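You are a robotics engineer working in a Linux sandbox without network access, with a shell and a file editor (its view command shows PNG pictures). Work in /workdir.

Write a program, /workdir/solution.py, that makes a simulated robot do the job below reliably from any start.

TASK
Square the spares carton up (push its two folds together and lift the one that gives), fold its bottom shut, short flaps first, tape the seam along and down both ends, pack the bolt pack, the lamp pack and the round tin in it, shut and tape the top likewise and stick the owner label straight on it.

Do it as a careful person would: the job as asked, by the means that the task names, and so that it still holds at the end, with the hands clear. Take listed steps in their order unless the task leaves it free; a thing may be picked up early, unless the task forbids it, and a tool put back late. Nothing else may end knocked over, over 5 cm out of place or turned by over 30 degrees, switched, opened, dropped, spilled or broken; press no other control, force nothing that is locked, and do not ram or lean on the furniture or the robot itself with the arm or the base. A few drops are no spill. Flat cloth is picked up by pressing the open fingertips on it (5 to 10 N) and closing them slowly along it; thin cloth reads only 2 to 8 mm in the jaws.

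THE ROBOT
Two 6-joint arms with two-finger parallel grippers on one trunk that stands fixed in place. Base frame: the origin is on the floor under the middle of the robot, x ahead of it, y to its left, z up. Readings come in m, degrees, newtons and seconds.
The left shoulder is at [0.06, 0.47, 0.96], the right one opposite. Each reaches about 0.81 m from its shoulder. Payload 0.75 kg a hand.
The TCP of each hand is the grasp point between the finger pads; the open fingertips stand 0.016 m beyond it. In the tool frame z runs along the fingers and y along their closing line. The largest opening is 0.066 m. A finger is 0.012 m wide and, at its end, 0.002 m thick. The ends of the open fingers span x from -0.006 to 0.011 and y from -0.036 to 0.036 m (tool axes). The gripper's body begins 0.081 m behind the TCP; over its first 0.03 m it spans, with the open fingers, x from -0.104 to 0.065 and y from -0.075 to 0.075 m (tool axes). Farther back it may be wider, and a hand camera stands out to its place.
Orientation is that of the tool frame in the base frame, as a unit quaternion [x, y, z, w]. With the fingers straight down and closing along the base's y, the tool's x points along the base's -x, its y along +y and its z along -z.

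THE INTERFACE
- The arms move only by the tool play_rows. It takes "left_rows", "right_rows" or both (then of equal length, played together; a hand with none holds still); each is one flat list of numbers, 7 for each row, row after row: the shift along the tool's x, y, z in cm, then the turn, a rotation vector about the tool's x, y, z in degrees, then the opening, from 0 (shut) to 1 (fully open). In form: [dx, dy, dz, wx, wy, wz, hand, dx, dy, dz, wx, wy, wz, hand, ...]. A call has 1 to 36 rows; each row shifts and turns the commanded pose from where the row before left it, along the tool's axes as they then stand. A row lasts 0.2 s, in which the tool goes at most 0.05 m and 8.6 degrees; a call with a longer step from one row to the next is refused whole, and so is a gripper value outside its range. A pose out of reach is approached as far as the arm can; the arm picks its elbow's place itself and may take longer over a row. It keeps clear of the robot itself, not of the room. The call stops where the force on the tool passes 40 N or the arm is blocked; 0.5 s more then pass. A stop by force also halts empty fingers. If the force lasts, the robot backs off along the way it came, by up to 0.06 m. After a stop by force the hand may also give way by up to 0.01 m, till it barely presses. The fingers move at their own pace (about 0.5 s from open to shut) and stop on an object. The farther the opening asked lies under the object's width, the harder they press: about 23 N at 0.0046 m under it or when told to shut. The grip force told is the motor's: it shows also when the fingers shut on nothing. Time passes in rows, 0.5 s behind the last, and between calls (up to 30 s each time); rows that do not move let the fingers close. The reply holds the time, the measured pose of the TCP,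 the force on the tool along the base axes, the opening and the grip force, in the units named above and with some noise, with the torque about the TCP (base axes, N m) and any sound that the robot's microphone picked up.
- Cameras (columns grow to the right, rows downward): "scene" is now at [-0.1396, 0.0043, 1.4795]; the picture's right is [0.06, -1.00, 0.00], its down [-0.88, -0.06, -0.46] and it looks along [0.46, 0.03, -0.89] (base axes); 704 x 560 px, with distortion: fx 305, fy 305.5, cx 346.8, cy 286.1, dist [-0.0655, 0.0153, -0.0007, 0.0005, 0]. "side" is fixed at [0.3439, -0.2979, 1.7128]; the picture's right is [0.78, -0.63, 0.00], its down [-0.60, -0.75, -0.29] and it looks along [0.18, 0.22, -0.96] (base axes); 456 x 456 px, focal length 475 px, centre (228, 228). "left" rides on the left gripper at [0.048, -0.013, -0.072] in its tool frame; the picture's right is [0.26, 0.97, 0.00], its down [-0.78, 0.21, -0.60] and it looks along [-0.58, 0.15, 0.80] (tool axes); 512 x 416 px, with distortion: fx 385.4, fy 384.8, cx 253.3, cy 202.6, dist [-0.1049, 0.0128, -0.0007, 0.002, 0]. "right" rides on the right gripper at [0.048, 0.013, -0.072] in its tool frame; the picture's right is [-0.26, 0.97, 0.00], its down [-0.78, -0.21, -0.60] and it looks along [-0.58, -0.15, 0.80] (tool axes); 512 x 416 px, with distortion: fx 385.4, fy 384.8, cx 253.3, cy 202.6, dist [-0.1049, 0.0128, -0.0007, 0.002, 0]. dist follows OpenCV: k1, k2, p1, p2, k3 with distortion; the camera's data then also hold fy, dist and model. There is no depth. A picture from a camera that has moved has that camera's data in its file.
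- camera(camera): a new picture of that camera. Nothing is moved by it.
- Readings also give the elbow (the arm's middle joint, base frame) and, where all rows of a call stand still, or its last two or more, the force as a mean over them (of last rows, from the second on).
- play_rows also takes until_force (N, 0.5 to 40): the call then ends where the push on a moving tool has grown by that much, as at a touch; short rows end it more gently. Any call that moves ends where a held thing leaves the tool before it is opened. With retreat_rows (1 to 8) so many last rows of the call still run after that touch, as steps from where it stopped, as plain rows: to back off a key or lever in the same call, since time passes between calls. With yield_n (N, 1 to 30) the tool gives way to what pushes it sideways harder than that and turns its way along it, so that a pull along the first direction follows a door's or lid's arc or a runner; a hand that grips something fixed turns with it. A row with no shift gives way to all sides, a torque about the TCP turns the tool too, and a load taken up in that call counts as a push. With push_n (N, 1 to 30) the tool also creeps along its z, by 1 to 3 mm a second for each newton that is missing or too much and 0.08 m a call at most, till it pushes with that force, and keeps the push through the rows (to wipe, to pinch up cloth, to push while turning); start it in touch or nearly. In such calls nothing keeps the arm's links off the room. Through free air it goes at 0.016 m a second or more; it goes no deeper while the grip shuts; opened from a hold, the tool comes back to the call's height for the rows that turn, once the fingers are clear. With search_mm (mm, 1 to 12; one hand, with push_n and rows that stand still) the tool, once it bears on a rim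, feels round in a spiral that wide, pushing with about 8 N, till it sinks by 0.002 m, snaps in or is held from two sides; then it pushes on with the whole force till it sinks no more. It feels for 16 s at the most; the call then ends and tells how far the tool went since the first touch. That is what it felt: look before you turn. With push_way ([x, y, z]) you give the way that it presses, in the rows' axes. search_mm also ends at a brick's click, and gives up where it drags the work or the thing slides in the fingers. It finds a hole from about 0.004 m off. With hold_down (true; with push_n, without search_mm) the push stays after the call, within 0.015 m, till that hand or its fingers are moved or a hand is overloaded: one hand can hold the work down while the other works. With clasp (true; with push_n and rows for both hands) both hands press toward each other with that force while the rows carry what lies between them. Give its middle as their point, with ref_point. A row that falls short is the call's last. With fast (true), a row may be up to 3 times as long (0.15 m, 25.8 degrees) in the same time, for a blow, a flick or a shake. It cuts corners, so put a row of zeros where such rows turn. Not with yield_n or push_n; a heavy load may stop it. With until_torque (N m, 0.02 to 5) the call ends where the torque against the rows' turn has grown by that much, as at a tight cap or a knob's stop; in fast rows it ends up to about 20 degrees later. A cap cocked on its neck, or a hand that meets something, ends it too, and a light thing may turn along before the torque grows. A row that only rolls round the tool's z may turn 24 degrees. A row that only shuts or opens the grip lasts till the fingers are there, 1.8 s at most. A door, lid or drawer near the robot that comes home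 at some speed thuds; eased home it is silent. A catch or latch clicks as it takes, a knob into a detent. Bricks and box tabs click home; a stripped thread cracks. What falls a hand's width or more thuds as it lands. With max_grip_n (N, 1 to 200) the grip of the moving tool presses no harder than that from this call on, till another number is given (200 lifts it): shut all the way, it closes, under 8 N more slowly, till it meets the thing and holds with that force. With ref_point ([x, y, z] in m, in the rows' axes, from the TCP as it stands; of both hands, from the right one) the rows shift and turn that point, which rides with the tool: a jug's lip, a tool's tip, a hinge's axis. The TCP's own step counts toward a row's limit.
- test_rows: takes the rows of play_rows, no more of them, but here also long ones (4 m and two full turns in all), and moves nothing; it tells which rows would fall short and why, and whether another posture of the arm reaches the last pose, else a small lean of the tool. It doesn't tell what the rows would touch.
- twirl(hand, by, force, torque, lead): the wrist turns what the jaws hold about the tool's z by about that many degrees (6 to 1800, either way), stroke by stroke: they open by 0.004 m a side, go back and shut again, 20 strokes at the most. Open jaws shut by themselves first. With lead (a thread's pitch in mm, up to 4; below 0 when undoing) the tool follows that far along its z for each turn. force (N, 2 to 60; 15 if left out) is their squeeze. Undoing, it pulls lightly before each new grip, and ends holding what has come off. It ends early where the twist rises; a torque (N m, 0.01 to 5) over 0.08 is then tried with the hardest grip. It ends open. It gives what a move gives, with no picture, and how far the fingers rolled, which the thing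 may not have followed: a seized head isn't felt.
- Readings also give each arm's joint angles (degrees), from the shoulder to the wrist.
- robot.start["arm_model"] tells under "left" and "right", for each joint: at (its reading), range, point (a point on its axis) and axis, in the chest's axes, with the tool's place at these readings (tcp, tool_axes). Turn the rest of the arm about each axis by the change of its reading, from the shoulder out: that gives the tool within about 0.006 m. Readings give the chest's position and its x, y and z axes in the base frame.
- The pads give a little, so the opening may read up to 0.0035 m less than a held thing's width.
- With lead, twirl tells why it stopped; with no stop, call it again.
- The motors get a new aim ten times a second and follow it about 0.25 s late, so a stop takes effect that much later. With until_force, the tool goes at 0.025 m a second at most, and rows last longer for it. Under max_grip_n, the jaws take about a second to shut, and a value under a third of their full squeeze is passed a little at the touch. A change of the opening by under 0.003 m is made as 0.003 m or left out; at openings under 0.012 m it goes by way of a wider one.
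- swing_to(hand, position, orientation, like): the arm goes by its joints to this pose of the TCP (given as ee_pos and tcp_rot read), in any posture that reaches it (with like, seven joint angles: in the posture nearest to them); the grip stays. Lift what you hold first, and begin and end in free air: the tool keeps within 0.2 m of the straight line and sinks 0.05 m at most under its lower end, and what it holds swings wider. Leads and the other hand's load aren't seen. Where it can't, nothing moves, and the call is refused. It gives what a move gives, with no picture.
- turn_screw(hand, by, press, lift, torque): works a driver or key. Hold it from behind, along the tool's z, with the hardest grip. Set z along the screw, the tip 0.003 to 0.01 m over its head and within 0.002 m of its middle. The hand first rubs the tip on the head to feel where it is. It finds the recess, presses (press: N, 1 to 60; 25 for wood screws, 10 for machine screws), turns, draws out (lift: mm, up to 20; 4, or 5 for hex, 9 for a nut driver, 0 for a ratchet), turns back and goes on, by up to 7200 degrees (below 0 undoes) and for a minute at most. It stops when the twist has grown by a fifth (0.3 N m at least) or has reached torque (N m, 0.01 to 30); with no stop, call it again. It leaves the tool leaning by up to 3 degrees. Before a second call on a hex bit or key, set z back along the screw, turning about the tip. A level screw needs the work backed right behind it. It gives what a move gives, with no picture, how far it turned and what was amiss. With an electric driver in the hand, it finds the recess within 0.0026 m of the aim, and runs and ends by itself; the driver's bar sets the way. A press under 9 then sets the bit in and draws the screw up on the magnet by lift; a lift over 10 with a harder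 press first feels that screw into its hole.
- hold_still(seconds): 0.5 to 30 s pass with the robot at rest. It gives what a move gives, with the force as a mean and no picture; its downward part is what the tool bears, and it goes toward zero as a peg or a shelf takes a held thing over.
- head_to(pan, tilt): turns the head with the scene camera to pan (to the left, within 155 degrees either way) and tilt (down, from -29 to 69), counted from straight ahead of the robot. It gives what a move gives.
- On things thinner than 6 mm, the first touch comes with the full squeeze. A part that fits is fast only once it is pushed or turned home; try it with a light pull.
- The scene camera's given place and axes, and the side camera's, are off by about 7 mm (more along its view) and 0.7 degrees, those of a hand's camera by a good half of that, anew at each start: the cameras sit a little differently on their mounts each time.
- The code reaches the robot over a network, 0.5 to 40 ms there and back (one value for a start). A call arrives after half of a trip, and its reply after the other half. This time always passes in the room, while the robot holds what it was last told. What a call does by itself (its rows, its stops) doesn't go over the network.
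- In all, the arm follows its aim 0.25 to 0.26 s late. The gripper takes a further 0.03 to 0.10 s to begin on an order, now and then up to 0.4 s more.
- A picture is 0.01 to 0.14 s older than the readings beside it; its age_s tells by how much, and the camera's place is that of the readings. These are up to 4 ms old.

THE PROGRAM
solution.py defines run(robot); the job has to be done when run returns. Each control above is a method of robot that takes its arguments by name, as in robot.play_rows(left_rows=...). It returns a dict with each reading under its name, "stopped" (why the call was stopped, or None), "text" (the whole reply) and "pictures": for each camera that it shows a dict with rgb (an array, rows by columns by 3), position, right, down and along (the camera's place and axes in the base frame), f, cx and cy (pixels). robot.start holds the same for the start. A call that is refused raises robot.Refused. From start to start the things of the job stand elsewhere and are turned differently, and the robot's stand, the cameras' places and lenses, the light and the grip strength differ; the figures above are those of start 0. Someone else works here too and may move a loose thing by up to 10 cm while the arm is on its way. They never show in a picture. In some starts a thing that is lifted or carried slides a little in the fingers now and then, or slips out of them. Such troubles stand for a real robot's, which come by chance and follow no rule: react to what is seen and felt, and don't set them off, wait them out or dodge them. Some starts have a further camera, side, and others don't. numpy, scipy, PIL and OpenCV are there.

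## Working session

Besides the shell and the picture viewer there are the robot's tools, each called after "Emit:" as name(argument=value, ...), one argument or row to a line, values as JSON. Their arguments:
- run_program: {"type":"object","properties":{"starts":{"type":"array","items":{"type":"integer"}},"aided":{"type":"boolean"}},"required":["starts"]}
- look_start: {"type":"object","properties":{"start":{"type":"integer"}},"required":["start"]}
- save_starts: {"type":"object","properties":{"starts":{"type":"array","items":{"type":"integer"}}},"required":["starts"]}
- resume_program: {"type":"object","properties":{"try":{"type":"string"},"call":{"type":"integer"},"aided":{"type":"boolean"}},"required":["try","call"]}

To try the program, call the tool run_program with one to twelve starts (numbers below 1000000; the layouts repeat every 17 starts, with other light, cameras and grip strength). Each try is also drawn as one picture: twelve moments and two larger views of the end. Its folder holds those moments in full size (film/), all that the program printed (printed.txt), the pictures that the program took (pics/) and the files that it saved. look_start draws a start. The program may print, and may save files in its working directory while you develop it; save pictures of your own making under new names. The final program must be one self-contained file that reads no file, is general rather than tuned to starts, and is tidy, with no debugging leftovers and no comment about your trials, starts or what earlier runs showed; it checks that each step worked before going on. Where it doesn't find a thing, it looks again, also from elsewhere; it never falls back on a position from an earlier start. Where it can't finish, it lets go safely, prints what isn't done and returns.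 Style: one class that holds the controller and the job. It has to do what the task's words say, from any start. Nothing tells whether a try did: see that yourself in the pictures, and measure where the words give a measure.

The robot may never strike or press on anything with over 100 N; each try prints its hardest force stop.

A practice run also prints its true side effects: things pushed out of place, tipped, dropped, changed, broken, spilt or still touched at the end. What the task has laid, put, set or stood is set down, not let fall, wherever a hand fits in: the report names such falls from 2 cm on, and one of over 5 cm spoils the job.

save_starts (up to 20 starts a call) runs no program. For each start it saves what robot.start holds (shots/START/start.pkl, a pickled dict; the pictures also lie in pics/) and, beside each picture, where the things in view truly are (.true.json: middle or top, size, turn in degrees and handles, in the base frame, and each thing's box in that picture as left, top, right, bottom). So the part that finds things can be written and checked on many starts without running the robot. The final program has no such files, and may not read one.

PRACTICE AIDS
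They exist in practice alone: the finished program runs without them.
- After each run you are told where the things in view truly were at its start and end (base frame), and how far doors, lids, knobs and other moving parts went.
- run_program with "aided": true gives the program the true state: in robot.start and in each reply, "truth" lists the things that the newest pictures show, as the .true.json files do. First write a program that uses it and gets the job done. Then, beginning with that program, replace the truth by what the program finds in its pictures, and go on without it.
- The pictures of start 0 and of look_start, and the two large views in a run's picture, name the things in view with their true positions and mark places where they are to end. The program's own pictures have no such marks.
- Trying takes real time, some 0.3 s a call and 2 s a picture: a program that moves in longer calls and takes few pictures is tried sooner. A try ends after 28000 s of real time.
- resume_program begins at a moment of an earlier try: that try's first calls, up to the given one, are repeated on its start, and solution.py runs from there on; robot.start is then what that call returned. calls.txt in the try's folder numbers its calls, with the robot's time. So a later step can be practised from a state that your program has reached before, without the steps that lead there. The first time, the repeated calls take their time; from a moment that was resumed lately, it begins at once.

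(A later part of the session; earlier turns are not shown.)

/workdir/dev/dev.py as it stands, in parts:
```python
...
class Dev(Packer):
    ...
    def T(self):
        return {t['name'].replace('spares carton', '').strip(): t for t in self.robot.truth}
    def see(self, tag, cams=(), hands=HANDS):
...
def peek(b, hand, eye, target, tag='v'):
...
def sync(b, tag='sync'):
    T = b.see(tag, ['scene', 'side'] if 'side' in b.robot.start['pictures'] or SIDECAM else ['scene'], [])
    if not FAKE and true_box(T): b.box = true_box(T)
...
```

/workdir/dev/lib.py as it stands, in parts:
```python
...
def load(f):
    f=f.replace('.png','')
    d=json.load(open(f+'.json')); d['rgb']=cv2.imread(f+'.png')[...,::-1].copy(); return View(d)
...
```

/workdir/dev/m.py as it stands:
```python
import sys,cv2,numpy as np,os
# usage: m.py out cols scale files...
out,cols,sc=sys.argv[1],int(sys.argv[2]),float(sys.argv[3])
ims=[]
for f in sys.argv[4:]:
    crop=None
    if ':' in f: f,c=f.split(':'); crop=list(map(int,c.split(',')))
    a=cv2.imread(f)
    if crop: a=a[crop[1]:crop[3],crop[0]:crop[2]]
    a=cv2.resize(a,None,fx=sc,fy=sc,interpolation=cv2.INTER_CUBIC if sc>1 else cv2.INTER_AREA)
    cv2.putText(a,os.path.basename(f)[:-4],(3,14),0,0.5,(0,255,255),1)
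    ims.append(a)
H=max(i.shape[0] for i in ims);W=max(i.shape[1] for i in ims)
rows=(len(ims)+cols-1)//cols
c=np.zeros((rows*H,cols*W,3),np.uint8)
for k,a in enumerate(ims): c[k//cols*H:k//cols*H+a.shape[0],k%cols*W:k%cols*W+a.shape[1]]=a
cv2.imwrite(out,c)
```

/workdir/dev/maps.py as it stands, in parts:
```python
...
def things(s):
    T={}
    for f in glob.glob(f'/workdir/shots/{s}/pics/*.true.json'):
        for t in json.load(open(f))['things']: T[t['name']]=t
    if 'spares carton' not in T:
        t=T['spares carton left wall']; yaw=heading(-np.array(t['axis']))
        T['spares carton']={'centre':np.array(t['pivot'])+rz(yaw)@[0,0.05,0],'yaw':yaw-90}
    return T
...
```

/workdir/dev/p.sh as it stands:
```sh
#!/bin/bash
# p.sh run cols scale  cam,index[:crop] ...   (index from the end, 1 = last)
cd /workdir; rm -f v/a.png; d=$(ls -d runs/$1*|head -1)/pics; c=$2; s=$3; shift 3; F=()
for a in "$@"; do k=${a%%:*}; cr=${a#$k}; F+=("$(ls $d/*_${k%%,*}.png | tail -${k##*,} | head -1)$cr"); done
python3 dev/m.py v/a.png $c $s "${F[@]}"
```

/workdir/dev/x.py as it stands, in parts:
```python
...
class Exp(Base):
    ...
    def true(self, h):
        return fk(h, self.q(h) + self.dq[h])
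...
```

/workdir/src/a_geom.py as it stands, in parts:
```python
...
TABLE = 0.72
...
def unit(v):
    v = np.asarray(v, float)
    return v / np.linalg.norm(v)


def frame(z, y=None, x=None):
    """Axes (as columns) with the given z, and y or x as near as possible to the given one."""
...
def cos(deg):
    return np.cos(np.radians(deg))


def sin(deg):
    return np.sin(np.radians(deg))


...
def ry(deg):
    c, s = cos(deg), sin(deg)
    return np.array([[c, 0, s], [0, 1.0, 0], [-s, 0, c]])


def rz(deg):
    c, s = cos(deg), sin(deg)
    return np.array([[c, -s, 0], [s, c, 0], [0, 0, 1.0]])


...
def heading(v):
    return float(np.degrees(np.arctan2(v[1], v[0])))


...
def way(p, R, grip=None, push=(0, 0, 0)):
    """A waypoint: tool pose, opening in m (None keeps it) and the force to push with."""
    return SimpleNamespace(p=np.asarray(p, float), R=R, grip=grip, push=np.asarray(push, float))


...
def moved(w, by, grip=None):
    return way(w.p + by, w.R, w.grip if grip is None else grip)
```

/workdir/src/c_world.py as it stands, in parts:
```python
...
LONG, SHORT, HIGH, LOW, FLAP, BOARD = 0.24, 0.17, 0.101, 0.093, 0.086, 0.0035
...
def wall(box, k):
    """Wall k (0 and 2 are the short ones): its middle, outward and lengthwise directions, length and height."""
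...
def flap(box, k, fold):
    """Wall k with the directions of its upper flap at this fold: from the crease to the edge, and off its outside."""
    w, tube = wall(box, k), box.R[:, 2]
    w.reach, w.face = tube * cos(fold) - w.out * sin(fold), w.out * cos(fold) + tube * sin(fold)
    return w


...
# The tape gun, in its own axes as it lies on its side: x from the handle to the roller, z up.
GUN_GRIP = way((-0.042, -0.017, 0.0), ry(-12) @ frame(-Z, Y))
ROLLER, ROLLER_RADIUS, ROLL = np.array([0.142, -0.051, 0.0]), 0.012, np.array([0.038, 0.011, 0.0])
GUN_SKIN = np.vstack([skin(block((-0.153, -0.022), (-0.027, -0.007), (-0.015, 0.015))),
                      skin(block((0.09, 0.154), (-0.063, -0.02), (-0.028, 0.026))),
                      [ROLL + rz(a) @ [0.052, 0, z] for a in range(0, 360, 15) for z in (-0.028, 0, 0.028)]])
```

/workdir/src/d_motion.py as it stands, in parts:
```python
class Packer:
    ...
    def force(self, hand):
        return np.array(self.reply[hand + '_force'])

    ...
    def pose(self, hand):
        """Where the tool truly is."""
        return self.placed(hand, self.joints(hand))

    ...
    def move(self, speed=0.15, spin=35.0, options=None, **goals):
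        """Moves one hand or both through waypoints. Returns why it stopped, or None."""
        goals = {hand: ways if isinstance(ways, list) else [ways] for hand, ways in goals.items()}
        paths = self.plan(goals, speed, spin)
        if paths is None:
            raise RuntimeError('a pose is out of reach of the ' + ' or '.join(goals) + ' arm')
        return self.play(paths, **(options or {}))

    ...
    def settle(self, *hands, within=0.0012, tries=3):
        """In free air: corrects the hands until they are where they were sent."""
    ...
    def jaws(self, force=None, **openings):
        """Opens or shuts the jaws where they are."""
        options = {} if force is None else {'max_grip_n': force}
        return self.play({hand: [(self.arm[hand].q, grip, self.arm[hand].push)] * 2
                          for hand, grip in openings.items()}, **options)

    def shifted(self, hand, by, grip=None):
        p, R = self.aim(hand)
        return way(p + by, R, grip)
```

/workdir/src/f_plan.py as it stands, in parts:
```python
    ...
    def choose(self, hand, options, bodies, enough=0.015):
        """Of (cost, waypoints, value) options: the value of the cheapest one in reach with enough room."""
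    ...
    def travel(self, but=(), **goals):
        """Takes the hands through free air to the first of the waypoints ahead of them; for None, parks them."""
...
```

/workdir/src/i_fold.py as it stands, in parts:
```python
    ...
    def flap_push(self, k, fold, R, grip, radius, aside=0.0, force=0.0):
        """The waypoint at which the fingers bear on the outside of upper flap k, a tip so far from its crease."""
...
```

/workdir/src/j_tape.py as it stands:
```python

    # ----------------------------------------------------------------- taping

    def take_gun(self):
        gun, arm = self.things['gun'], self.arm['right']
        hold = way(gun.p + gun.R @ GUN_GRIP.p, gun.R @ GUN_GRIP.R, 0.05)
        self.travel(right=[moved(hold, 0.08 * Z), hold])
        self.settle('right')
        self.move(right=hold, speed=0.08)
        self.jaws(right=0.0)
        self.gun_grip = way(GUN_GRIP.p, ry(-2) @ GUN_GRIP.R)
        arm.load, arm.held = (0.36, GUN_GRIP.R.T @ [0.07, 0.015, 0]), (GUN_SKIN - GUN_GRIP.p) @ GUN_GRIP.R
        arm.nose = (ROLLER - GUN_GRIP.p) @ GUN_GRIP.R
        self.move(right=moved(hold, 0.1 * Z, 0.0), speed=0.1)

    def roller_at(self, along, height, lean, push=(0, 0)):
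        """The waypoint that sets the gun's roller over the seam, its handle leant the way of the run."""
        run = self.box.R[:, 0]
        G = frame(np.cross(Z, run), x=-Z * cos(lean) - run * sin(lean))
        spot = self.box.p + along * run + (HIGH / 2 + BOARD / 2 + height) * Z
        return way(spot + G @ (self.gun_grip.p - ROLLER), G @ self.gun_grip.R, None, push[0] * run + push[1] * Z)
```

View /workdir/v/a.png

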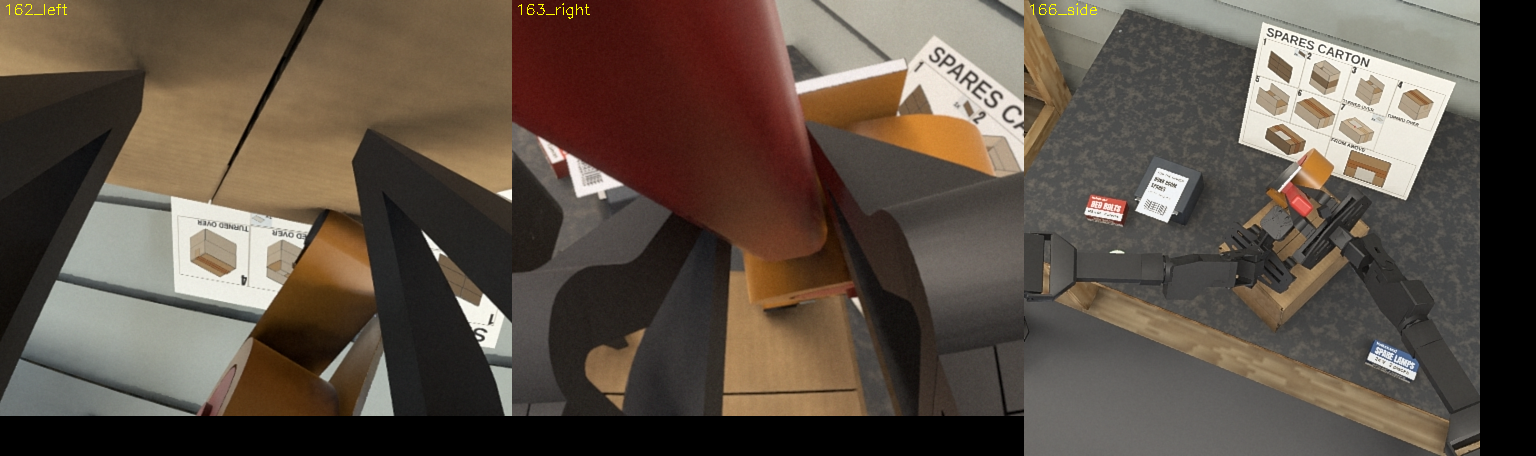

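```bash
cd /workdir
python3 - <<'E'
import json
for t in json.load(open('shots/1/pics/000_scene.true.json'))['things']:
    if 'gun' in t['name']: print(t)
s=open('src/j_tape.py').read()
i=s.index('    def take_gun'); j=s.index('    def roller_at')
s=s[:i]+'''    def take_gun(self):
        """Grips the gun's handle and raises it head down, so that it hangs and doesn't turn in the jaws."""
        gun, arm, options = self.things['gun'], self.arm['right'], []
        for tilt in range(6, 31, 4):
            grip = way(GUN_GRIP, ry(-tilt) @ frame(-Z, Y))
            hold = way(gun.p + gun.R @ grip.p, gun.R @ grip.R, 0.05)
            ways = [moved(hold, 0.08 * Z), hold]
            for pitch in (12, 24, 36, 48):
                G = gun.R @ ry(pitch)
                spot = hold.p - gun.R[:, 0] * max(0, hold.p[0] - 0.5) * pitch / 48
                ways.append(way([*spot[:2], TABLE - ((GUN_SKIN - grip.p) @ G[2]).min()], G @ grip.R, 0.0))
            ways.append(moved(ways[-1], 0.07 * Z - 0.03 * X))
            options.append((-1e-4 * tilt, ways, (ways, grip)))
        self.gun_ways, grip = self.choose('right', options, [])
        self.travel(right=self.gun_ways)
        self.settle('right')
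        self.move(right=self.gun_ways[1], speed=0.08)
        self.jaws(right=0.0)
        self.carry_gun(grip)
        self.move(right=self.gun_ways[2:], speed=0.08)

    def carry_gun(self, grip):
        """Notes how the hand sits on the gun, in the gun's axes."""
        arm, self.gun_grip = self.arm['right'], grip
        arm.load = (GUN_MASS, (GUN_BALANCE - grip.p) @ grip.R)
        arm.held, arm.nose = (GUN_SKIN - grip.p) @ grip.R, (ROLLER - grip.p) @ grip.R

'''+s[j:]
open('src/j_tape.py','w').write(s)
s=open('src/c_world.py').read()
s=s.replace("GUN_GRIP = way((-0.042, -0.017, 0.0), ry(-12) @ frame(-Z, Y))","GUN_GRIP, GUN_BALANCE, GUN_MASS = np.array([-0.04, -0.017, -0.007]), np.array([0.025, -0.003, 0.0]), 0.36")
open('src/c_world.py','w').write(s)
E
```

```text
(no output)
```

```bash
cd /workdir; grep -n "GUN_GRIP\|def " src/j_tape.py src/c_world.py | grep -i gun; python3 - <<'E'
import json,glob
for f in glob.glob('shots/1/pics/*.true.json'):
  for t in json.load(open(f))['things']:
    if 'gun' in t['name']: print(f,t)
E
```

```text
src/j_tape.py:4:    def take_gun(self):
src/j_tape.py:8:            grip = way(GUN_GRIP, ry(-tilt) @ frame(-Z, Y))
src/j_tape.py:25:    def carry_gun(self, grip):
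src/c_world.py:98:GUN_GRIP, GUN_BALANCE, GUN_MASS = np.array([-0.04, -0.017, -0.007]), np.array([0.025, -0.003, 0.0]), 0.36
```

```bash
cd /workdir && timeout 60 python3 - <<'E'
import json,glob
n=0
for f in sorted(glob.glob('shots/*/pics/*.true.json')):
  for t in json.load(open(f))['things']:
    if 'gun' in t['name'] and n<3: print(f,t); n+=1
E
cat dev/e24.py | head -9
```

```text
shots/11/pics/000_left.true.json {'name': 'red tape gun', 'centre': [0.514, -0.401, 0.749], 'size': [0.307, 0.125, 0.058], 'yaw': 8.0, 'tilt': 0, 'foot_top_z': [0.72, 0.778], 'handles': [[0.423, -0.431, 0.749]]}
shots/11/pics/000_right.true.json {'name': 'red tape gun', 'centre': [0.514, -0.401, 0.749], 'size': [0.307, 0.125, 0.058], 'yaw': 8.0, 'tilt': 0, 'foot_top_z': [0.72, 0.778], 'handles': [[0.423, -0.431, 0.749]], 'box': [-20, 148, 79, 279]}
shots/11/pics/000_scene.true.json {'name': 'red tape gun', 'centre': [0.514, -0.401, 0.749], 'size': [0.307, 0.125, 0.058], 'yaw': 8.0, 'tilt': 0, 'foot_top_z': [0.72, 0.778], 'handles': [[0.423, -0.431, 0.749]], 'box': [498, 225, 556, 321]}
RESUME = ('037_start1', 107)
def gun(b, tag):
    b.see(tag)
    t = b.T().get('red tape gun')
    p, R = b.pose('right'); G = R @ b.gun_grip.R.T
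    r = (p + G @ (ROLLER - b.gun_grip.p) - b.box.p) @ b.box.R - (HIGH / 2 + BOARD / 2) * Z
    print('    roller', (r * 1000).round(), t and ((np.array(t['centre']) - p) @ G * 1000).round(), [t for t in b.robot.truth if 'tape' in t['name'] and 'gun' not in t['name']])
def main(b):
    sync(b)
```

```bash
cd /workdir && cat >> dev/dev.py <<'E'
def true_grip(b):
    t = b.T().get('red tape gun')
    if not t: return b.gun_grip
    p, R = b.pose('right')
    c, h = (np.array(t['centre']) - p) @ R, (np.array(t['handles'][0]) - p) @ R
    x = unit((c - h) * [1, 0, 1]); G = np.column_stack([x, Y, np.cross(x, Y)])
    return way(-c @ G, G.T)
def gun(b, tag, cams=()):
    b.see(tag, cams)
    g = true_grip(b); p, R = b.pose('right'); G = R @ g.R.T
    r = (p + G @ (ROLLER - g.p) - b.box.p) @ b.box.R - (HIGH / 2 + BOARD / 2) * Z
    print('    roller', (r * 1000).round(), 'grip', (g.p * 1000).round(), 'tilt', round(np.degrees(np.arcsin(g.R[0, 2]))), [t for t in b.robot.truth if 'tape' in t['name'] and 'gun' not in t['name']])
E
cat > dev/e24.py <<'E'
RESUME = ('037_start1', 107)
def main(b):
    sync(b)
    b.box.R = rz(heading(b.box.R[:, 0]))
    b.take_gun(); gun(b, 'taken', ['right'])
    a, r = LONG / 2 + BOARD, ROLLER_RADIUS
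    W = b.roller_at
    b.travel(but=('gun',), right=[W(-a - r - 0.025, 0.04, 15), W(-a - r - 0.02, -0.06, 15)])
    gun(b, 'above', ['right']); b.carry_gun(true_grip(b))
    b.move(right=[W(-a - r - 0.025, 0.04, 15), W(-a - r - 0.02, -0.06, 15)], speed=0.1); b.settle('right'); gun(b, 'beside', ['scene'])
    b.move(right=[W(-a - r, -0.06, 15), W(-a - r, -0.06, 15, (6, 0))], speed=0.03); gun(b, 'pressed')
    b.move(right=W(-a - r, -0.02, 20, (6, 0)), speed=0.04); gun(b, 'up')
    b.move(right=[W(-a + 0.006 - (r + 0.006) * cos(k), -0.006 + (r + 0.006) * sin(k), 22, (6 * cos(k), -6 * sin(k))) for k in (0, 30, 60, 90)] + [W(-0.07, r, 25, (0, -8))], speed=0.03); gun(b, 'on')
    b.see('pic', ['scene', 'side', 'left', 'right'], [])
    b.move(right=W(-0.04, r, 25, (0, -8)), speed=0.03); gun(b, 'on')
    b.see('pic', ['scene', 'side', 'right'], [])
E
./mk dev/e24.py; timeout 200 python3 dev/fake.py
```

```text
107 sync, chose right room 0.0150 cost -0.0018
114 taken,     roller [-270.  263.  -69.] grip [-40. -17.  -7.] tilt 18 []
115 above,     roller [-161.  -10.   86.] grip [-40. -17.  -7.] tilt 18 []
119 beside,     roller [-163.   -5.  -33.] grip [-40. -17.  -7.] tilt 18 []
120 pressed,     roller [-89. -17. -47.] grip [-40. -17.  -7.] tilt 18 []
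121 up,     roller [-88. -17.  -7.] grip [-40. -17.  -7.] tilt 18 []
122 on,     roller [-62.   8.  -6.] grip [-40. -17.  -7.] tilt 18 []
122 pic, 123 on,     roller [-32.   9.  -6.] grip [-40. -17.  -7.] tilt 18 []
123 pic, 
robot time 33 cpu 1
least room between the arms [(122, -0.011)] palm {}
```

Emit:
resume_program(
  try="037_start1",
  call=107,
  aided=true,
)

```text
start 1: the program ran to its end; ended at 213 s after 28 calls; force stops 0; side effects: spares carton back bottom is still touched; spares carton front bottom is still touched; spares tape gun is still touched; picture: runs/040_start1/film.png
truly, at the start (base frame, m): spares carton middle [0.445, 0.05, 0.722], turned -90.0 degrees; bolt pack middle [0.424, 0.384, 0.737], turned -80.0 degrees; spares carton inside top [0.4, 0.05, 0.808], turned -90.0 degrees; lamp pack middle [0.333, -0.32, 0.74], turned -93.0 degrees; round tin middle [0.318, 0.305, 0.735], turned -167.0 degrees; owner label middle [0.485, 0.265, 0.795], turned -90.0 degrees; spares carton back bottom flap middle [0.351, -0.12, 0.732], turned to 0.0 degrees (shut 90.0, open 0.0); label feeder middle [0.511, 0.265, 0.757], turned -90.0 degrees; spares carton left bottom flap middle [0.355, 0.085, 0.729], turned to 0.0 degrees (shut 90.0, open 0.0); spares carton left wall middle [0.445, 0.085, 0.729], turned to 2.0 degrees (shut 90.0, open 0.0); spares carton front bottom flap middle [0.351, 0.05, 0.722], turned to 0.0 degrees (shut 90.0, open 0.0); spares carton back wall middle [0.445, -0.12, 0.732], turned to 178.0 degrees (shut 90.0, open 0.0); spares carton left top flap middle [0.535, 0.085, 0.729], turned to 0.0 degrees (shut 90.0, open 0.0); spares carton front top flap middle [0.539, 0.05, 0.722], turned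 to 0.0 degrees (shut 90.0, open 0.0); spares carton back top flap middle [0.539, -0.12, 0.732], turned to 0.0 degrees (shut 90.0, open 0.0)
truly, at the end (base frame, m): spares carton middle [0.414, -0.13, 0.856], turned -25.0 degrees; bolt pack middle [0.424, 0.384, 0.737], turned -80.0 degrees; spares carton inside top [0.45, -0.051, 0.901], turned -25.0 degrees; lamp pack middle [0.333, -0.32, 0.74], turned -93.0 degrees; round tin middle [0.318, 0.305, 0.735], turned -167.0 degrees; owner label middle [0.485, 0.265, 0.795], turned -90.0 degrees; spares carton left bottom flap middle [0.379, -0.018, 0.898], turned to 96.8 degrees (shut 90.0, open 0.0); spares carton front bottom flap middle [0.432, -0.091, 0.907], turned to 90.3 degrees (shut 90.0, open 0.0); spares carton back bottom flap middle [0.469, -0.011, 0.907], turned to 90.3 degrees (shut 90.0, open 0.0); red tape gun middle [0.481, -0.068, 1.065], turned -29.0 degrees; spares carton left wall middle [0.34, 0.0, 0.856], turned to 89.8 degrees (shut 90.0, open 0.0); spares carton right bottom flap middle [0.522, -0.084, 0.903], turned to 90.1 degrees (shut 90.0, open 0.0); spares carton right wall middle [0.562, -0.101, 0.856], turned to 89.8 degrees (shut 90.0, open 0.0); spares carton left top flap middle [0.339, 0.0, 0.766], turned to -1.3 degrees (shut 90.0, open 0.0); spares carton front top flap middle [0.417, -0.125, 0.762], turned to 6.4 degrees (shut 90.0, open 0.0); spares carton right top flap middle [0.562, -0.102, 0.766], turned to -1.2 degrees (shut 90.0, open 0.0)
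truly, parts that move: spares carton back bottom flap turns from 90 (shut) to 0 (open) degrees: 0 at the start, 0 to 90.3 on the way, 90.3 at the end; spares carton left bottom flap turns from 90 (shut) to 0 (open) degrees: 0 at the start, 0 to 96.8 on the way, 96.8 at the end; spares carton left wall turns from 90 (shut) to 0 (open) degrees: 2 at the start, 2 to 89.9 on the way, 89.8 at the end; spares carton front bottom flap turns from 90 (shut) to 0 (open) degrees: 0 at the start, 0 to 90.3 on the way, 90.3 at the end; spares carton back wall turns from 90 (shut) to 0 (open) degrees: 178 at the start, 90.1 to 178 on the way, 90.2 at the end; spares carton left top flap turns from 90 (shut) to 0 (open) degrees: 0 at the start, -1.3 to 0 on the way, -1.3 at the end; spares carton front top flap turns from 90 (shut) to 0 (open) degrees: 0 at the start, 0 to 6.5 on the way, 6.4 at the end; spares carton back top flap turns from 90 (shut) to 0 (open) degrees: 0 at the start, 0 to 0 on the way, 0 at the end
#109 sync | C[451 -50 856] h155 r-0 t0 s90 bb90 fb90 ft6 lb97 rb90
chose right room 0.0150 cost -0.0018
#117 taken L[411 -36 927]e[2 1 1]F[-1 4 26]w55 R[456 -394 950]e[3 0 2]F[12 1 -5]w22 | C[451 -50 856] h156 r-0 t0 s90 bb90 fb90 ft6 lb97 rb90
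    roller [-260.  268.  -94.] grip [-37. -22. -10.] tilt 23 []
#119 above L[411 -36 927]e[2 0 1]F[0 1 26]w55 R[584 -103 1139]e[-3 2 6]F[2 0 -9]w22 | C[451 -51 856] h156 r-0 t0 s90 bb90 fb90 ft6 lb97 rb90
    roller [-155.  -31.   52.] grip [-34. -14.   0.] tilt 25 []
#124 beside L[411 -36 927]e[2 0 1]F[0 3 26]w55 R[584 -110 1029]e[0 1 1]F[2 2 -2]w22 | C[451 -51 856] h156 r-0 t0 s90 bb90 fb90 ft6 lb97 rb90
    roller [-156.   -1.  -59.] grip [-34. -15.   1.] tilt 25 []
#125 pressed L[411 -36 927]e[2 0 1]F[1 4 27]w55 R[565 -103 1029]e[-1 -1 1]F[17 1 -4]w22 | C[451 -51 856] h155 r-0 t0 s90 bb90 fb90 ft6 lb97 rb90
    roller [-131.   -0.  -59.] grip [-34. -16.   0.] tilt 26 []
   #126 heard: rip
#126 up L[411 -36 927]e[2 0 1]F[0 2 26]w55 R[546 -93 1061]e[-6 3 -6]F[9 -1 -9]w23 | C[451 -51 856] h155 r-0 t0 s90 bb90 fb90 ft6 lb97 rb90
    roller [-125.   -1.  -25.] grip [-34. -17.   0.] tilt 26 []
   #127 heard: rip
#127 on L[411 -37 927]e[2 0 1]F[0 3 27]w55 R[501 -87 1067]e[23 -24 -28]F[18 2 -6]w24 | C[451 -51 856] h155 r-0 t0 s90 bb90 fb90 ft6 lb97 rb90
    roller [-109.   14.  -12.] grip [-33. -22.  -1.] tilt 29 []
#131 pic | C[451 -51 856] h155 r-0 t0 s90 bb90 fb90 ft6 lb97 rb90
#132 on L[411 -36 927]e[2 0 1]F[1 2 26]w55 R[451 -52 1084]e[1 -2 -12]F[9 4 0]w25 | C[451 -51 856] h155 r-0 t0 s90 bb90 fb90 ft6 lb97 rb90
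    roller [-48.  10.   6.] grip [-32. -23.  -1.] tilt 24 []
#135 pic | C[451 -51 856] h155 r-0 t0 s90 bb90 fb90 ft6 lb97 rb90
```

```bash
cd /workdir && dev/p.sh 040 3 1 right,4 right,3 right,2 left,1 right,1 side,1
```

```text
(no output)
```

View /workdir/v/a.png

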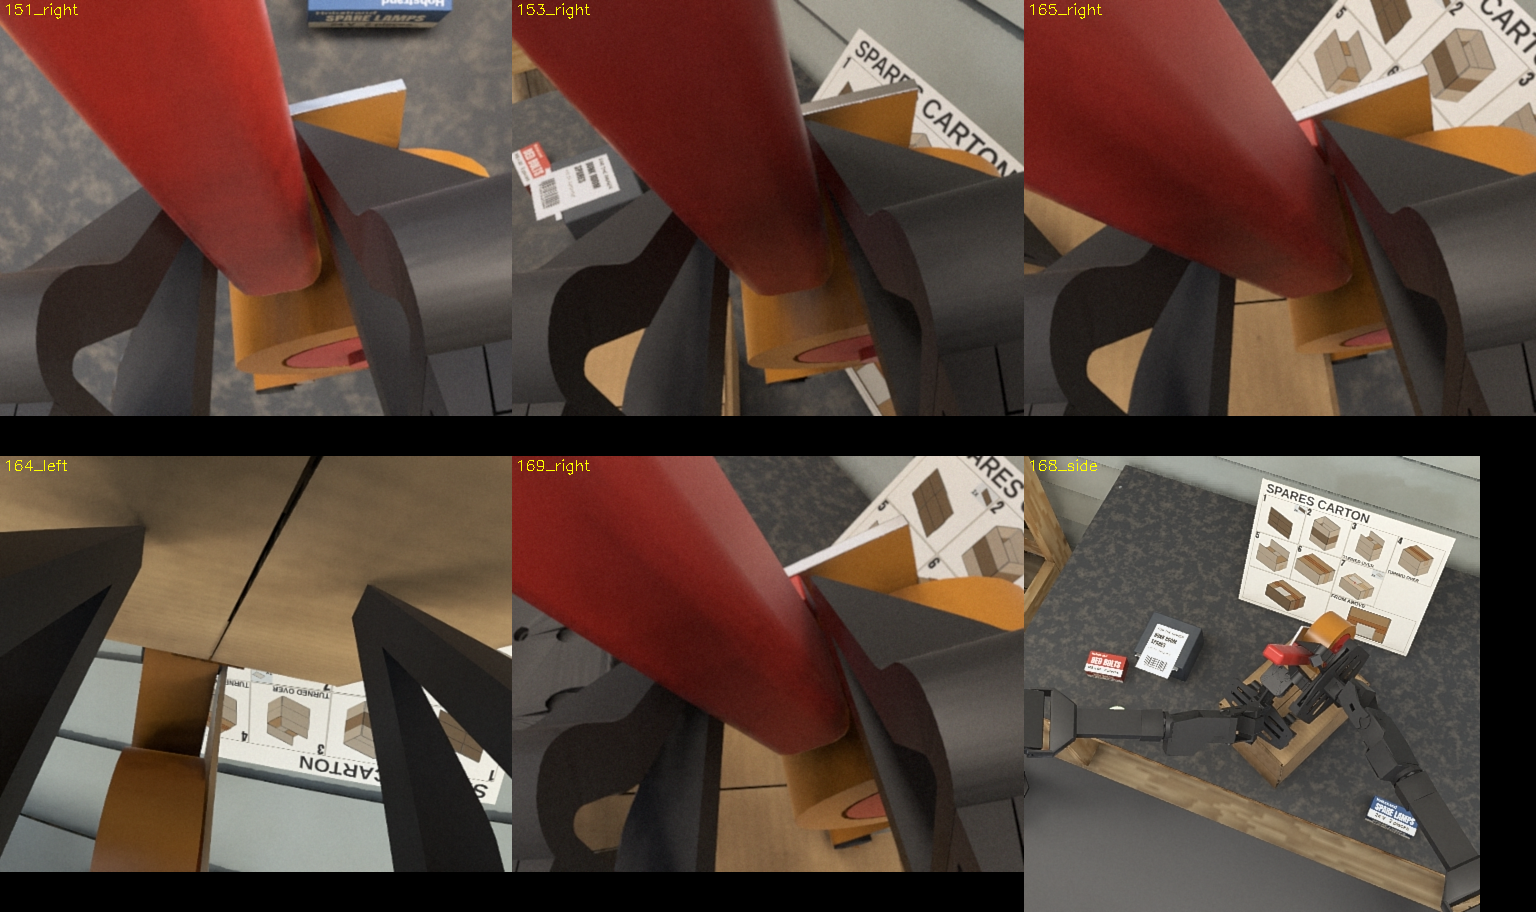

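```bash
cd /workdir
cat > dev/e25.py <<'E'
RESUME = ('040_start1', 135)
def main(b):
    a, r = LONG / 2 + BOARD, ROLLER_RADIUS
    W = b.roller_at
    gun(b, 'now', ['left'])
    b.move(right=W(-0.04, r + 0.03, 10), speed=0.03); gun(b, 'lifted', ['left', 'right'])
    b.move(right=W(-0.04, r + 0.08, 10), speed=0.03); gun(b, 'lifted', ['left', 'right', 'scene'])
E
./mk dev/e25.py; timeout 200 python3 dev/fake.py | tail -2
```

```text
robot time 5 cpu 0
least room between the arms [(135, -0.006)] palm {}
```

Emit:
resume_program(
  try="040_start1",
  call=135,
  aided=true,
)

```text
start 1: the program ran to its end; ended at 218 s after 8 calls; force stops 0; side effects: spares carton back bottom is still touched; spares carton front bottom is still touched; spares tape gun is still touched; picture: runs/041_start1/film.png
truly, at the start (base frame, m): spares carton middle [0.445, 0.05, 0.722], turned -90.0 degrees; bolt pack middle [0.424, 0.384, 0.737], turned -80.0 degrees; spares carton inside top [0.4, 0.05, 0.808], turned -90.0 degrees; lamp pack middle [0.333, -0.32, 0.74], turned -93.0 degrees; round tin middle [0.318, 0.305, 0.735], turned -167.0 degrees; owner label middle [0.485, 0.265, 0.795], turned -90.0 degrees; spares carton back bottom flap middle [0.351, -0.12, 0.732], turned to 0.0 degrees (shut 90.0, open 0.0); label feeder middle [0.511, 0.265, 0.757], turned -90.0 degrees; spares carton left bottom flap middle [0.355, 0.085, 0.729], turned to 0.0 degrees (shut 90.0, open 0.0); spares carton left wall middle [0.445, 0.085, 0.729], turned to 2.0 degrees (shut 90.0, open 0.0); spares carton front bottom flap middle [0.351, 0.05, 0.722], turned to 0.0 degrees (shut 90.0, open 0.0); spares carton back wall middle [0.445, -0.12, 0.732],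 turned to 178.0 degrees (shut 90.0, open 0.0); spares carton left top flap middle [0.535, 0.085, 0.729], turned to 0.0 degrees (shut 90.0, open 0.0); spares carton front top flap middle [0.539, 0.05, 0.722], turned to 0.0 degrees (shut 90.0, open 0.0); spares carton back top flap middle [0.539, -0.12, 0.732], turned to 0.0 degrees (shut 90.0, open 0.0)
truly, at the end (base frame, m): spares carton middle [0.414, -0.13, 0.856], turned -25.0 degrees; bolt pack middle [0.424, 0.384, 0.737], turned -80.0 degrees; spares carton inside top [0.45, -0.051, 0.901], turned -25.0 degrees; lamp pack middle [0.333, -0.32, 0.74], turned -93.0 degrees; round tin middle [0.318, 0.305, 0.735], turned -167.0 degrees; owner label middle [0.485, 0.265, 0.795], turned -90.0 degrees; spares carton left bottom flap middle [0.379, -0.018, 0.898], turned to 96.8 degrees (shut 90.0, open 0.0); spares carton front bottom flap middle [0.432, -0.091, 0.907], turned to 90.3 degrees (shut 90.0, open 0.0); red tape gun middle [0.511, -0.081, 1.151], turned -42.0 degrees; spares carton back bottom flap middle [0.469, -0.011, 0.907], turned to 90.3 degrees (shut 90.0, open 0.0); spares carton left wall middle [0.34, 0.0, 0.856], turned to 89.8 degrees (shut 90.0, open 0.0); spares carton back wall middle [0.487, 0.028, 0.856], turned to 90.2 degrees (shut 90.0, open 0.0); spares carton right bottom flap middle [0.522, -0.084, 0.903], turned to 90.1 degrees (shut 90.0, open 0.0); spares carton right wall middle [0.562, -0.102, 0.856], turned to 89.8 degrees (shut 90.0, open 0.0); spares carton left top flap middle [0.339, 0.0, 0.766], turned to -1.3 degrees (shut 90.0, open 0.0); spares carton front top flap middle [0.417, -0.125, 0.763], turned to 6.4 degrees (shut 90.0, open 0.0)
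truly, parts that move: spares carton back bottom flap turns from 90 (shut) to 0 (open) degrees: 0 at the start, 0 to 90.3 on the way, 90.3 at the end; spares carton left bottom flap turns from 90 (shut) to 0 (open) degrees: 0 at the start, 0 to 96.8 on the way, 96.8 at the end; spares carton left wall turns from 90 (shut) to 0 (open) degrees: 2 at the start, 2 to 89.9 on the way, 89.8 at the end; spares carton front bottom flap turns from 90 (shut) to 0 (open) degrees: 0 at the start, 0 to 90.3 on the way, 90.3 at the end; spares carton back wall turns from 90 (shut) to 0 (open) degrees: 178 at the start, 90.1 to 178 on the way, 90.2 at the end; spares carton left top flap turns from 90 (shut) to 0 (open) degrees: 0 at the start, -1.3 to 0 on the way, -1.3 at the end; spares carton front top flap turns from 90 (shut) to 0 (open) degrees: 0 at the start, 0 to 6.5 on the way, 6.4 at the end; spares carton back top flap turns from 90 (shut) to 0 (open) degrees: 0 at the start, 0 to 0 on the way, 0 at the end
#136 now L[411 -36 927]e[2 0 1]F[0 2 26]w55 R[451 -52 1084]e[1 -2 -12]F[8 4 0]w25 | C[451 -51 856] h155 r-0 t0 s90 bb90 fb90 ft6 lb97 rb90
    roller [-47.  11.   6.] grip [-31. -23.  -1.] tilt 24 []
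#139 lifted L[411 -36 927]e[2 0 1]F[-1 2 26]w55 R[493 -70 1132]e[0 0 2]F[-10 -5 -8]w22 | C[451 -51 856] h155 r-0 t0 s90 bb90 fb90 ft6 lb97 rb90
    roller [-41.  10.  43.] grip [-35. -14.  -0.] tilt 22 []
   #140 heard: snap
#143 lifted L[411 -36 928]e[2 0 1]F[0 2 26]w55 R[494 -71 1183]e[1 -1 2]F[-9 -6 -10]w22 | C[451 -51 856] h155 r-0 t0 s90 bb90 fb90 ft6 lb97 rb90
    roller [-42.  11.  94.] grip [-35. -14.  -0.] tilt 22 []
```

```bash
cd /workdir && dev/p.sh 041 3 1 left,3 left,2 left,1
```

```text
(no output)
```

View /workdir/v/a.png

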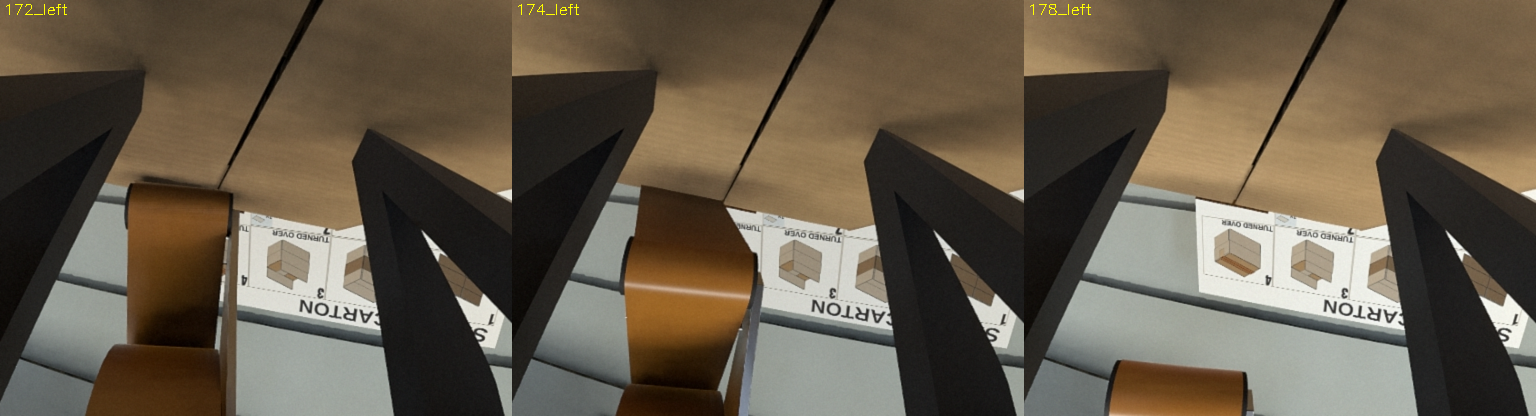

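```bash
cd /workdir && ls runs/007*/pics runs/006*/pics runs/002*/pics runs/003_start0/pics | grep -v json | tr '\n' ' '; python3 dev/m.py v/a.png 3 1 runs/004_start1/pics/006_right.png runs/004_start1/pics/009_right.png runs/018_start4/pics/040_right.png
```

```text
runs/002_start0/pics: 000_left.png 000_right.png 000_scene.png 000_side.png 007_scene.png 008_right.png 010_right.png 012_right.png 015_right.png 017_right.png 019_right.png 021_right.png 024_right.png 028_left.png  runs/003_start0/pics: 000_left.png 000_right.png 000_scene.png 000_side.png 005_scene.png 008_left.png 009_right.png 013_left.png 014_right.png 018_left.png 019_right.png 024_left.png 025_right.png 029_left.png 030_right.png 033_left.png 034_right.png 037_left.png 038_right.png 042_left.png 043_right.png 047_left.png 048_right.png 052_left.png 053_right.png 057_left.png 058_right.png 062_left.png 063_right.png 067_left.png 068_right.png 072_left.png 073_right.png 077_left.png 078_right.png 080_left.png 081_right.png 085_left.png 086_right.png 090_left.png 091_right.png 095_left.png 096_right.png 099_left.png 100_right.png 104_left.png 105_right.png 108_left.png 109_right.png 112_left.png 113_right.png 115_left.png 116_right.png 119_left.png 120_right.png 123_left.png 124_right.png 128_left.png 129_right.png 132_left.png 133_right.png 137_left.png 138_right.png 140_left.png 141_right.png  runs/006_start1/pics: 000_left.png 000_right.png 000_scene.png 000_side.png  runs/007_start18/pics: 000_left.png 000_right.png 000_scene.png 000_side.png 
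```

View /workdir/v/a.png

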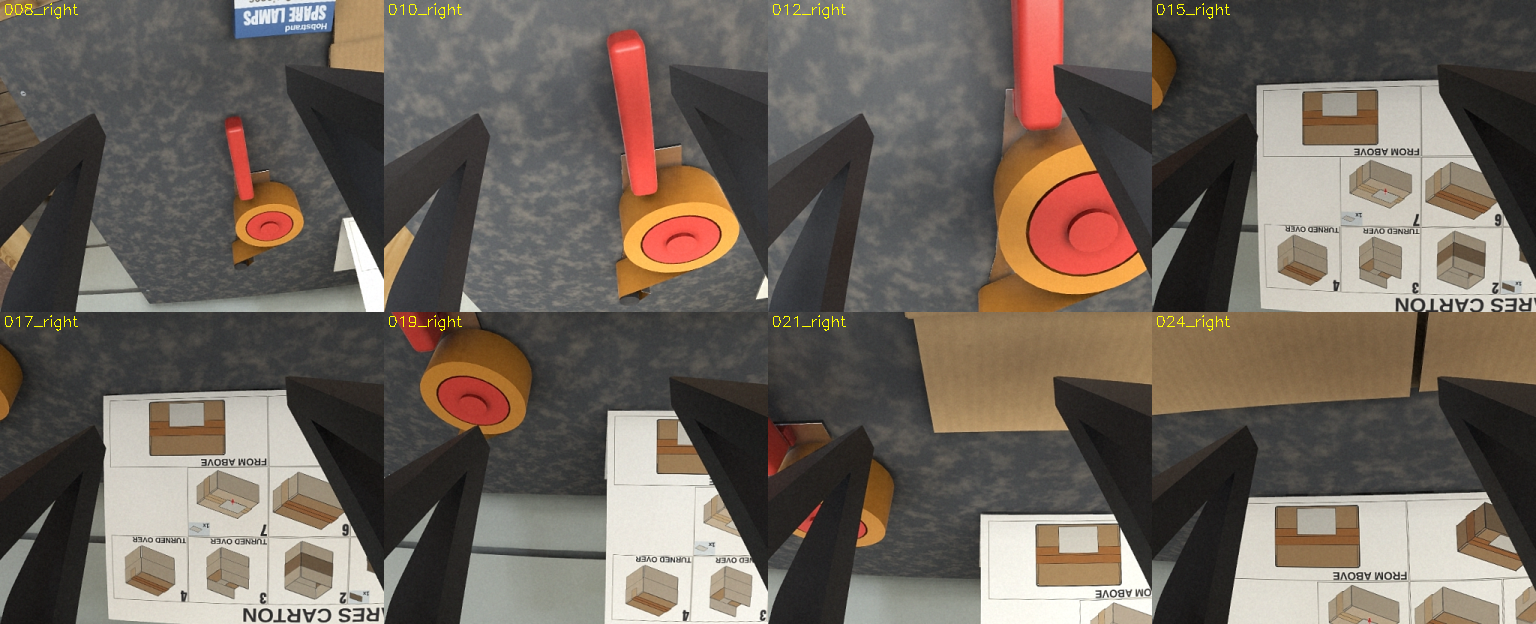

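```bash
cd /workdir; python3 dev/m.py v/a.png 4 0.75 runs/002_start0/pics/0{08,10,12,15,17,19,21,24}_right.png; python3 dev/m.py v/b.png 3 3 runs/018_start4/pics/040_right.png:290,170,450,330 runs/021_start4/pics/083_left.png:270,200,430,360
```

```text
(no output)
```

View /workdir/v/a.png

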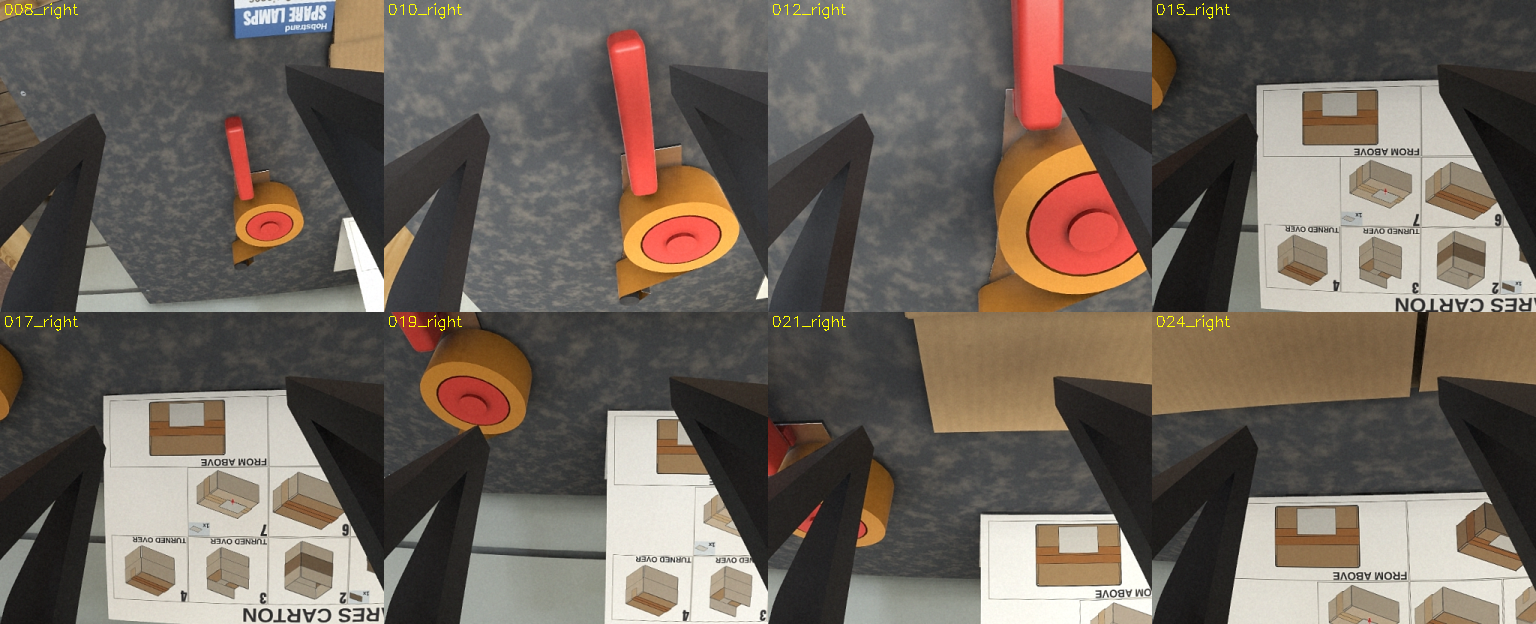

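View /workdir/v/b.png

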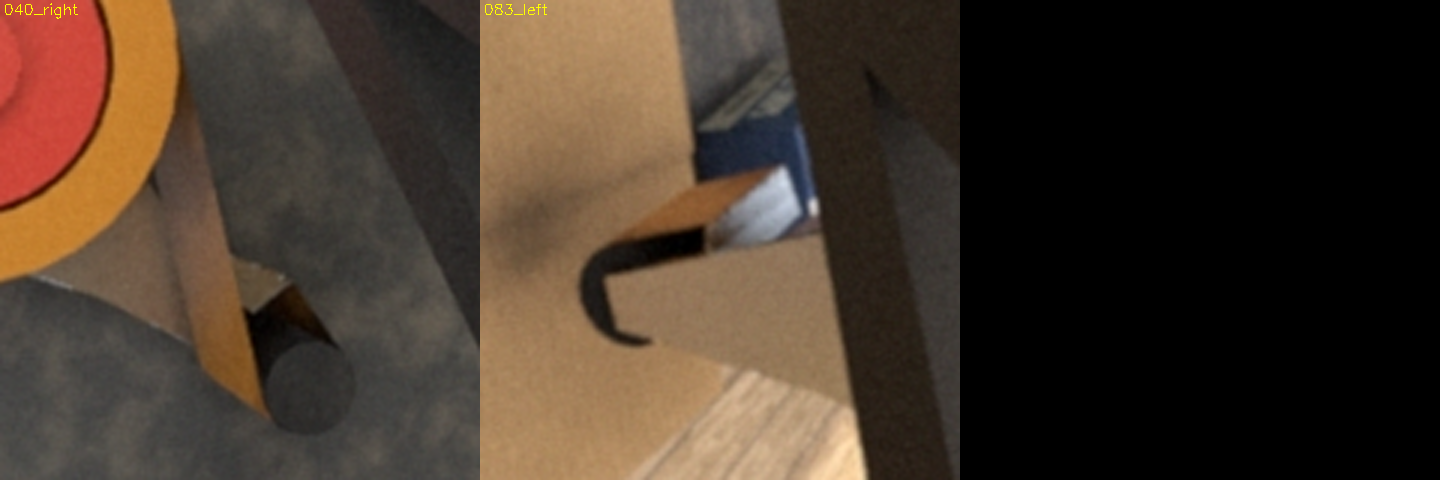

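```bash
cd /workdir
cat > dev/e25.py <<'E'
RESUME = ('040_start1', 124)
def main(b):
    a, r = LONG / 2 + BOARD, ROLLER_RADIUS
    W = b.roller_at
    def go(tag, ways, cams=(), speed=0.04):
        b.move(right=ways, speed=speed); gun(b, tag, cams)
    go('pressed', [W(-a - r, -0.06, 24), W(-a - r, -0.06, 24, (4, 0))], ['right'])
    go('up', [W(-a - r, -0.05, 25, (3, 4)), W(-a - r, -0.012, 32, (3, 4))])
    go('over', [W(-a - r, 0.0, 25, (1, 4)), W(-a - r, 0.04, 12, (0, 4))], ['left', 'right'])
    go('turned', [W(-a + 0.002, r + 0.012, -12)], ['left', 'right'])
    go('on', [W(-a + 0.01, r, -12, (0, -2)), W(-a + 0.014, r, -14, (3, -8))], ['left', 'right'])
    go('mid', [W(-0.015, r, -15, (4, -8))], ['left', 'right'])
    w = flap(b.box, 3, -45)
    R = frame(w.along * sin(-20) - w.reach * cos(-20), y=w.face)
    side = b.flap_push(3, 90, R, 0.05, 0.033, 0.01)
    b.move(left=[b.shifted('left', 0.02 * Z), moved(side, 0.02 * Z + 0.005 * w.out), side, way(side.p, side.R, push=-12 * Z)], speed=0.08); gun(b, 'aside')
    go('end', [W(a - 0.012, r, -15, (4, -8))], ['scene', 'side'])
    arc = []
    for k in (15, 30, 45, 60, 75, 90):
        N = np.interp(k, (0, 90), (7, 3))
        arc.append(W(a - 0.005 + (r + 0.005) * sin(k), -0.005 + (r + 0.005) * cos(k), 11 + k - np.degrees(np.arctan2(4, N)), (4 * cos(k) - N * sin(k), -4 * sin(k) - N * cos(k))))
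    go('corner', arc[:3]); go('corner', arc[3:])
    go('down', [W(a + r, -0.062, 48, (-3.5, -4))], ['scene'])
    go('cut', [W(a + r + 0.016, -0.1, 44, (0, -4))], ['scene'])
    go('away', [W(a + r + 0.06, -0.1, 30)])
    go('away', [W(a + r + 0.06, 0.05, 10)], speed=0.1)
    b.move(right=b.shifted('right', [0.1, -0.3, 0])); b.move(left=b.shifted('left', [0, 0.06, 0.06]))
    sync(b)
    peek(b, 'left', [0.66, 0.02, 1.02], b.box.p - 0.12 * b.box.R[:, 0])
E
./mk dev/e25.py; timeout 200 python3 dev/fake.py | tail -4
```

```text
robot time 22 cpu 0
least room between the arms [(130, 0.002), (131, -0.002)] palm {}
```

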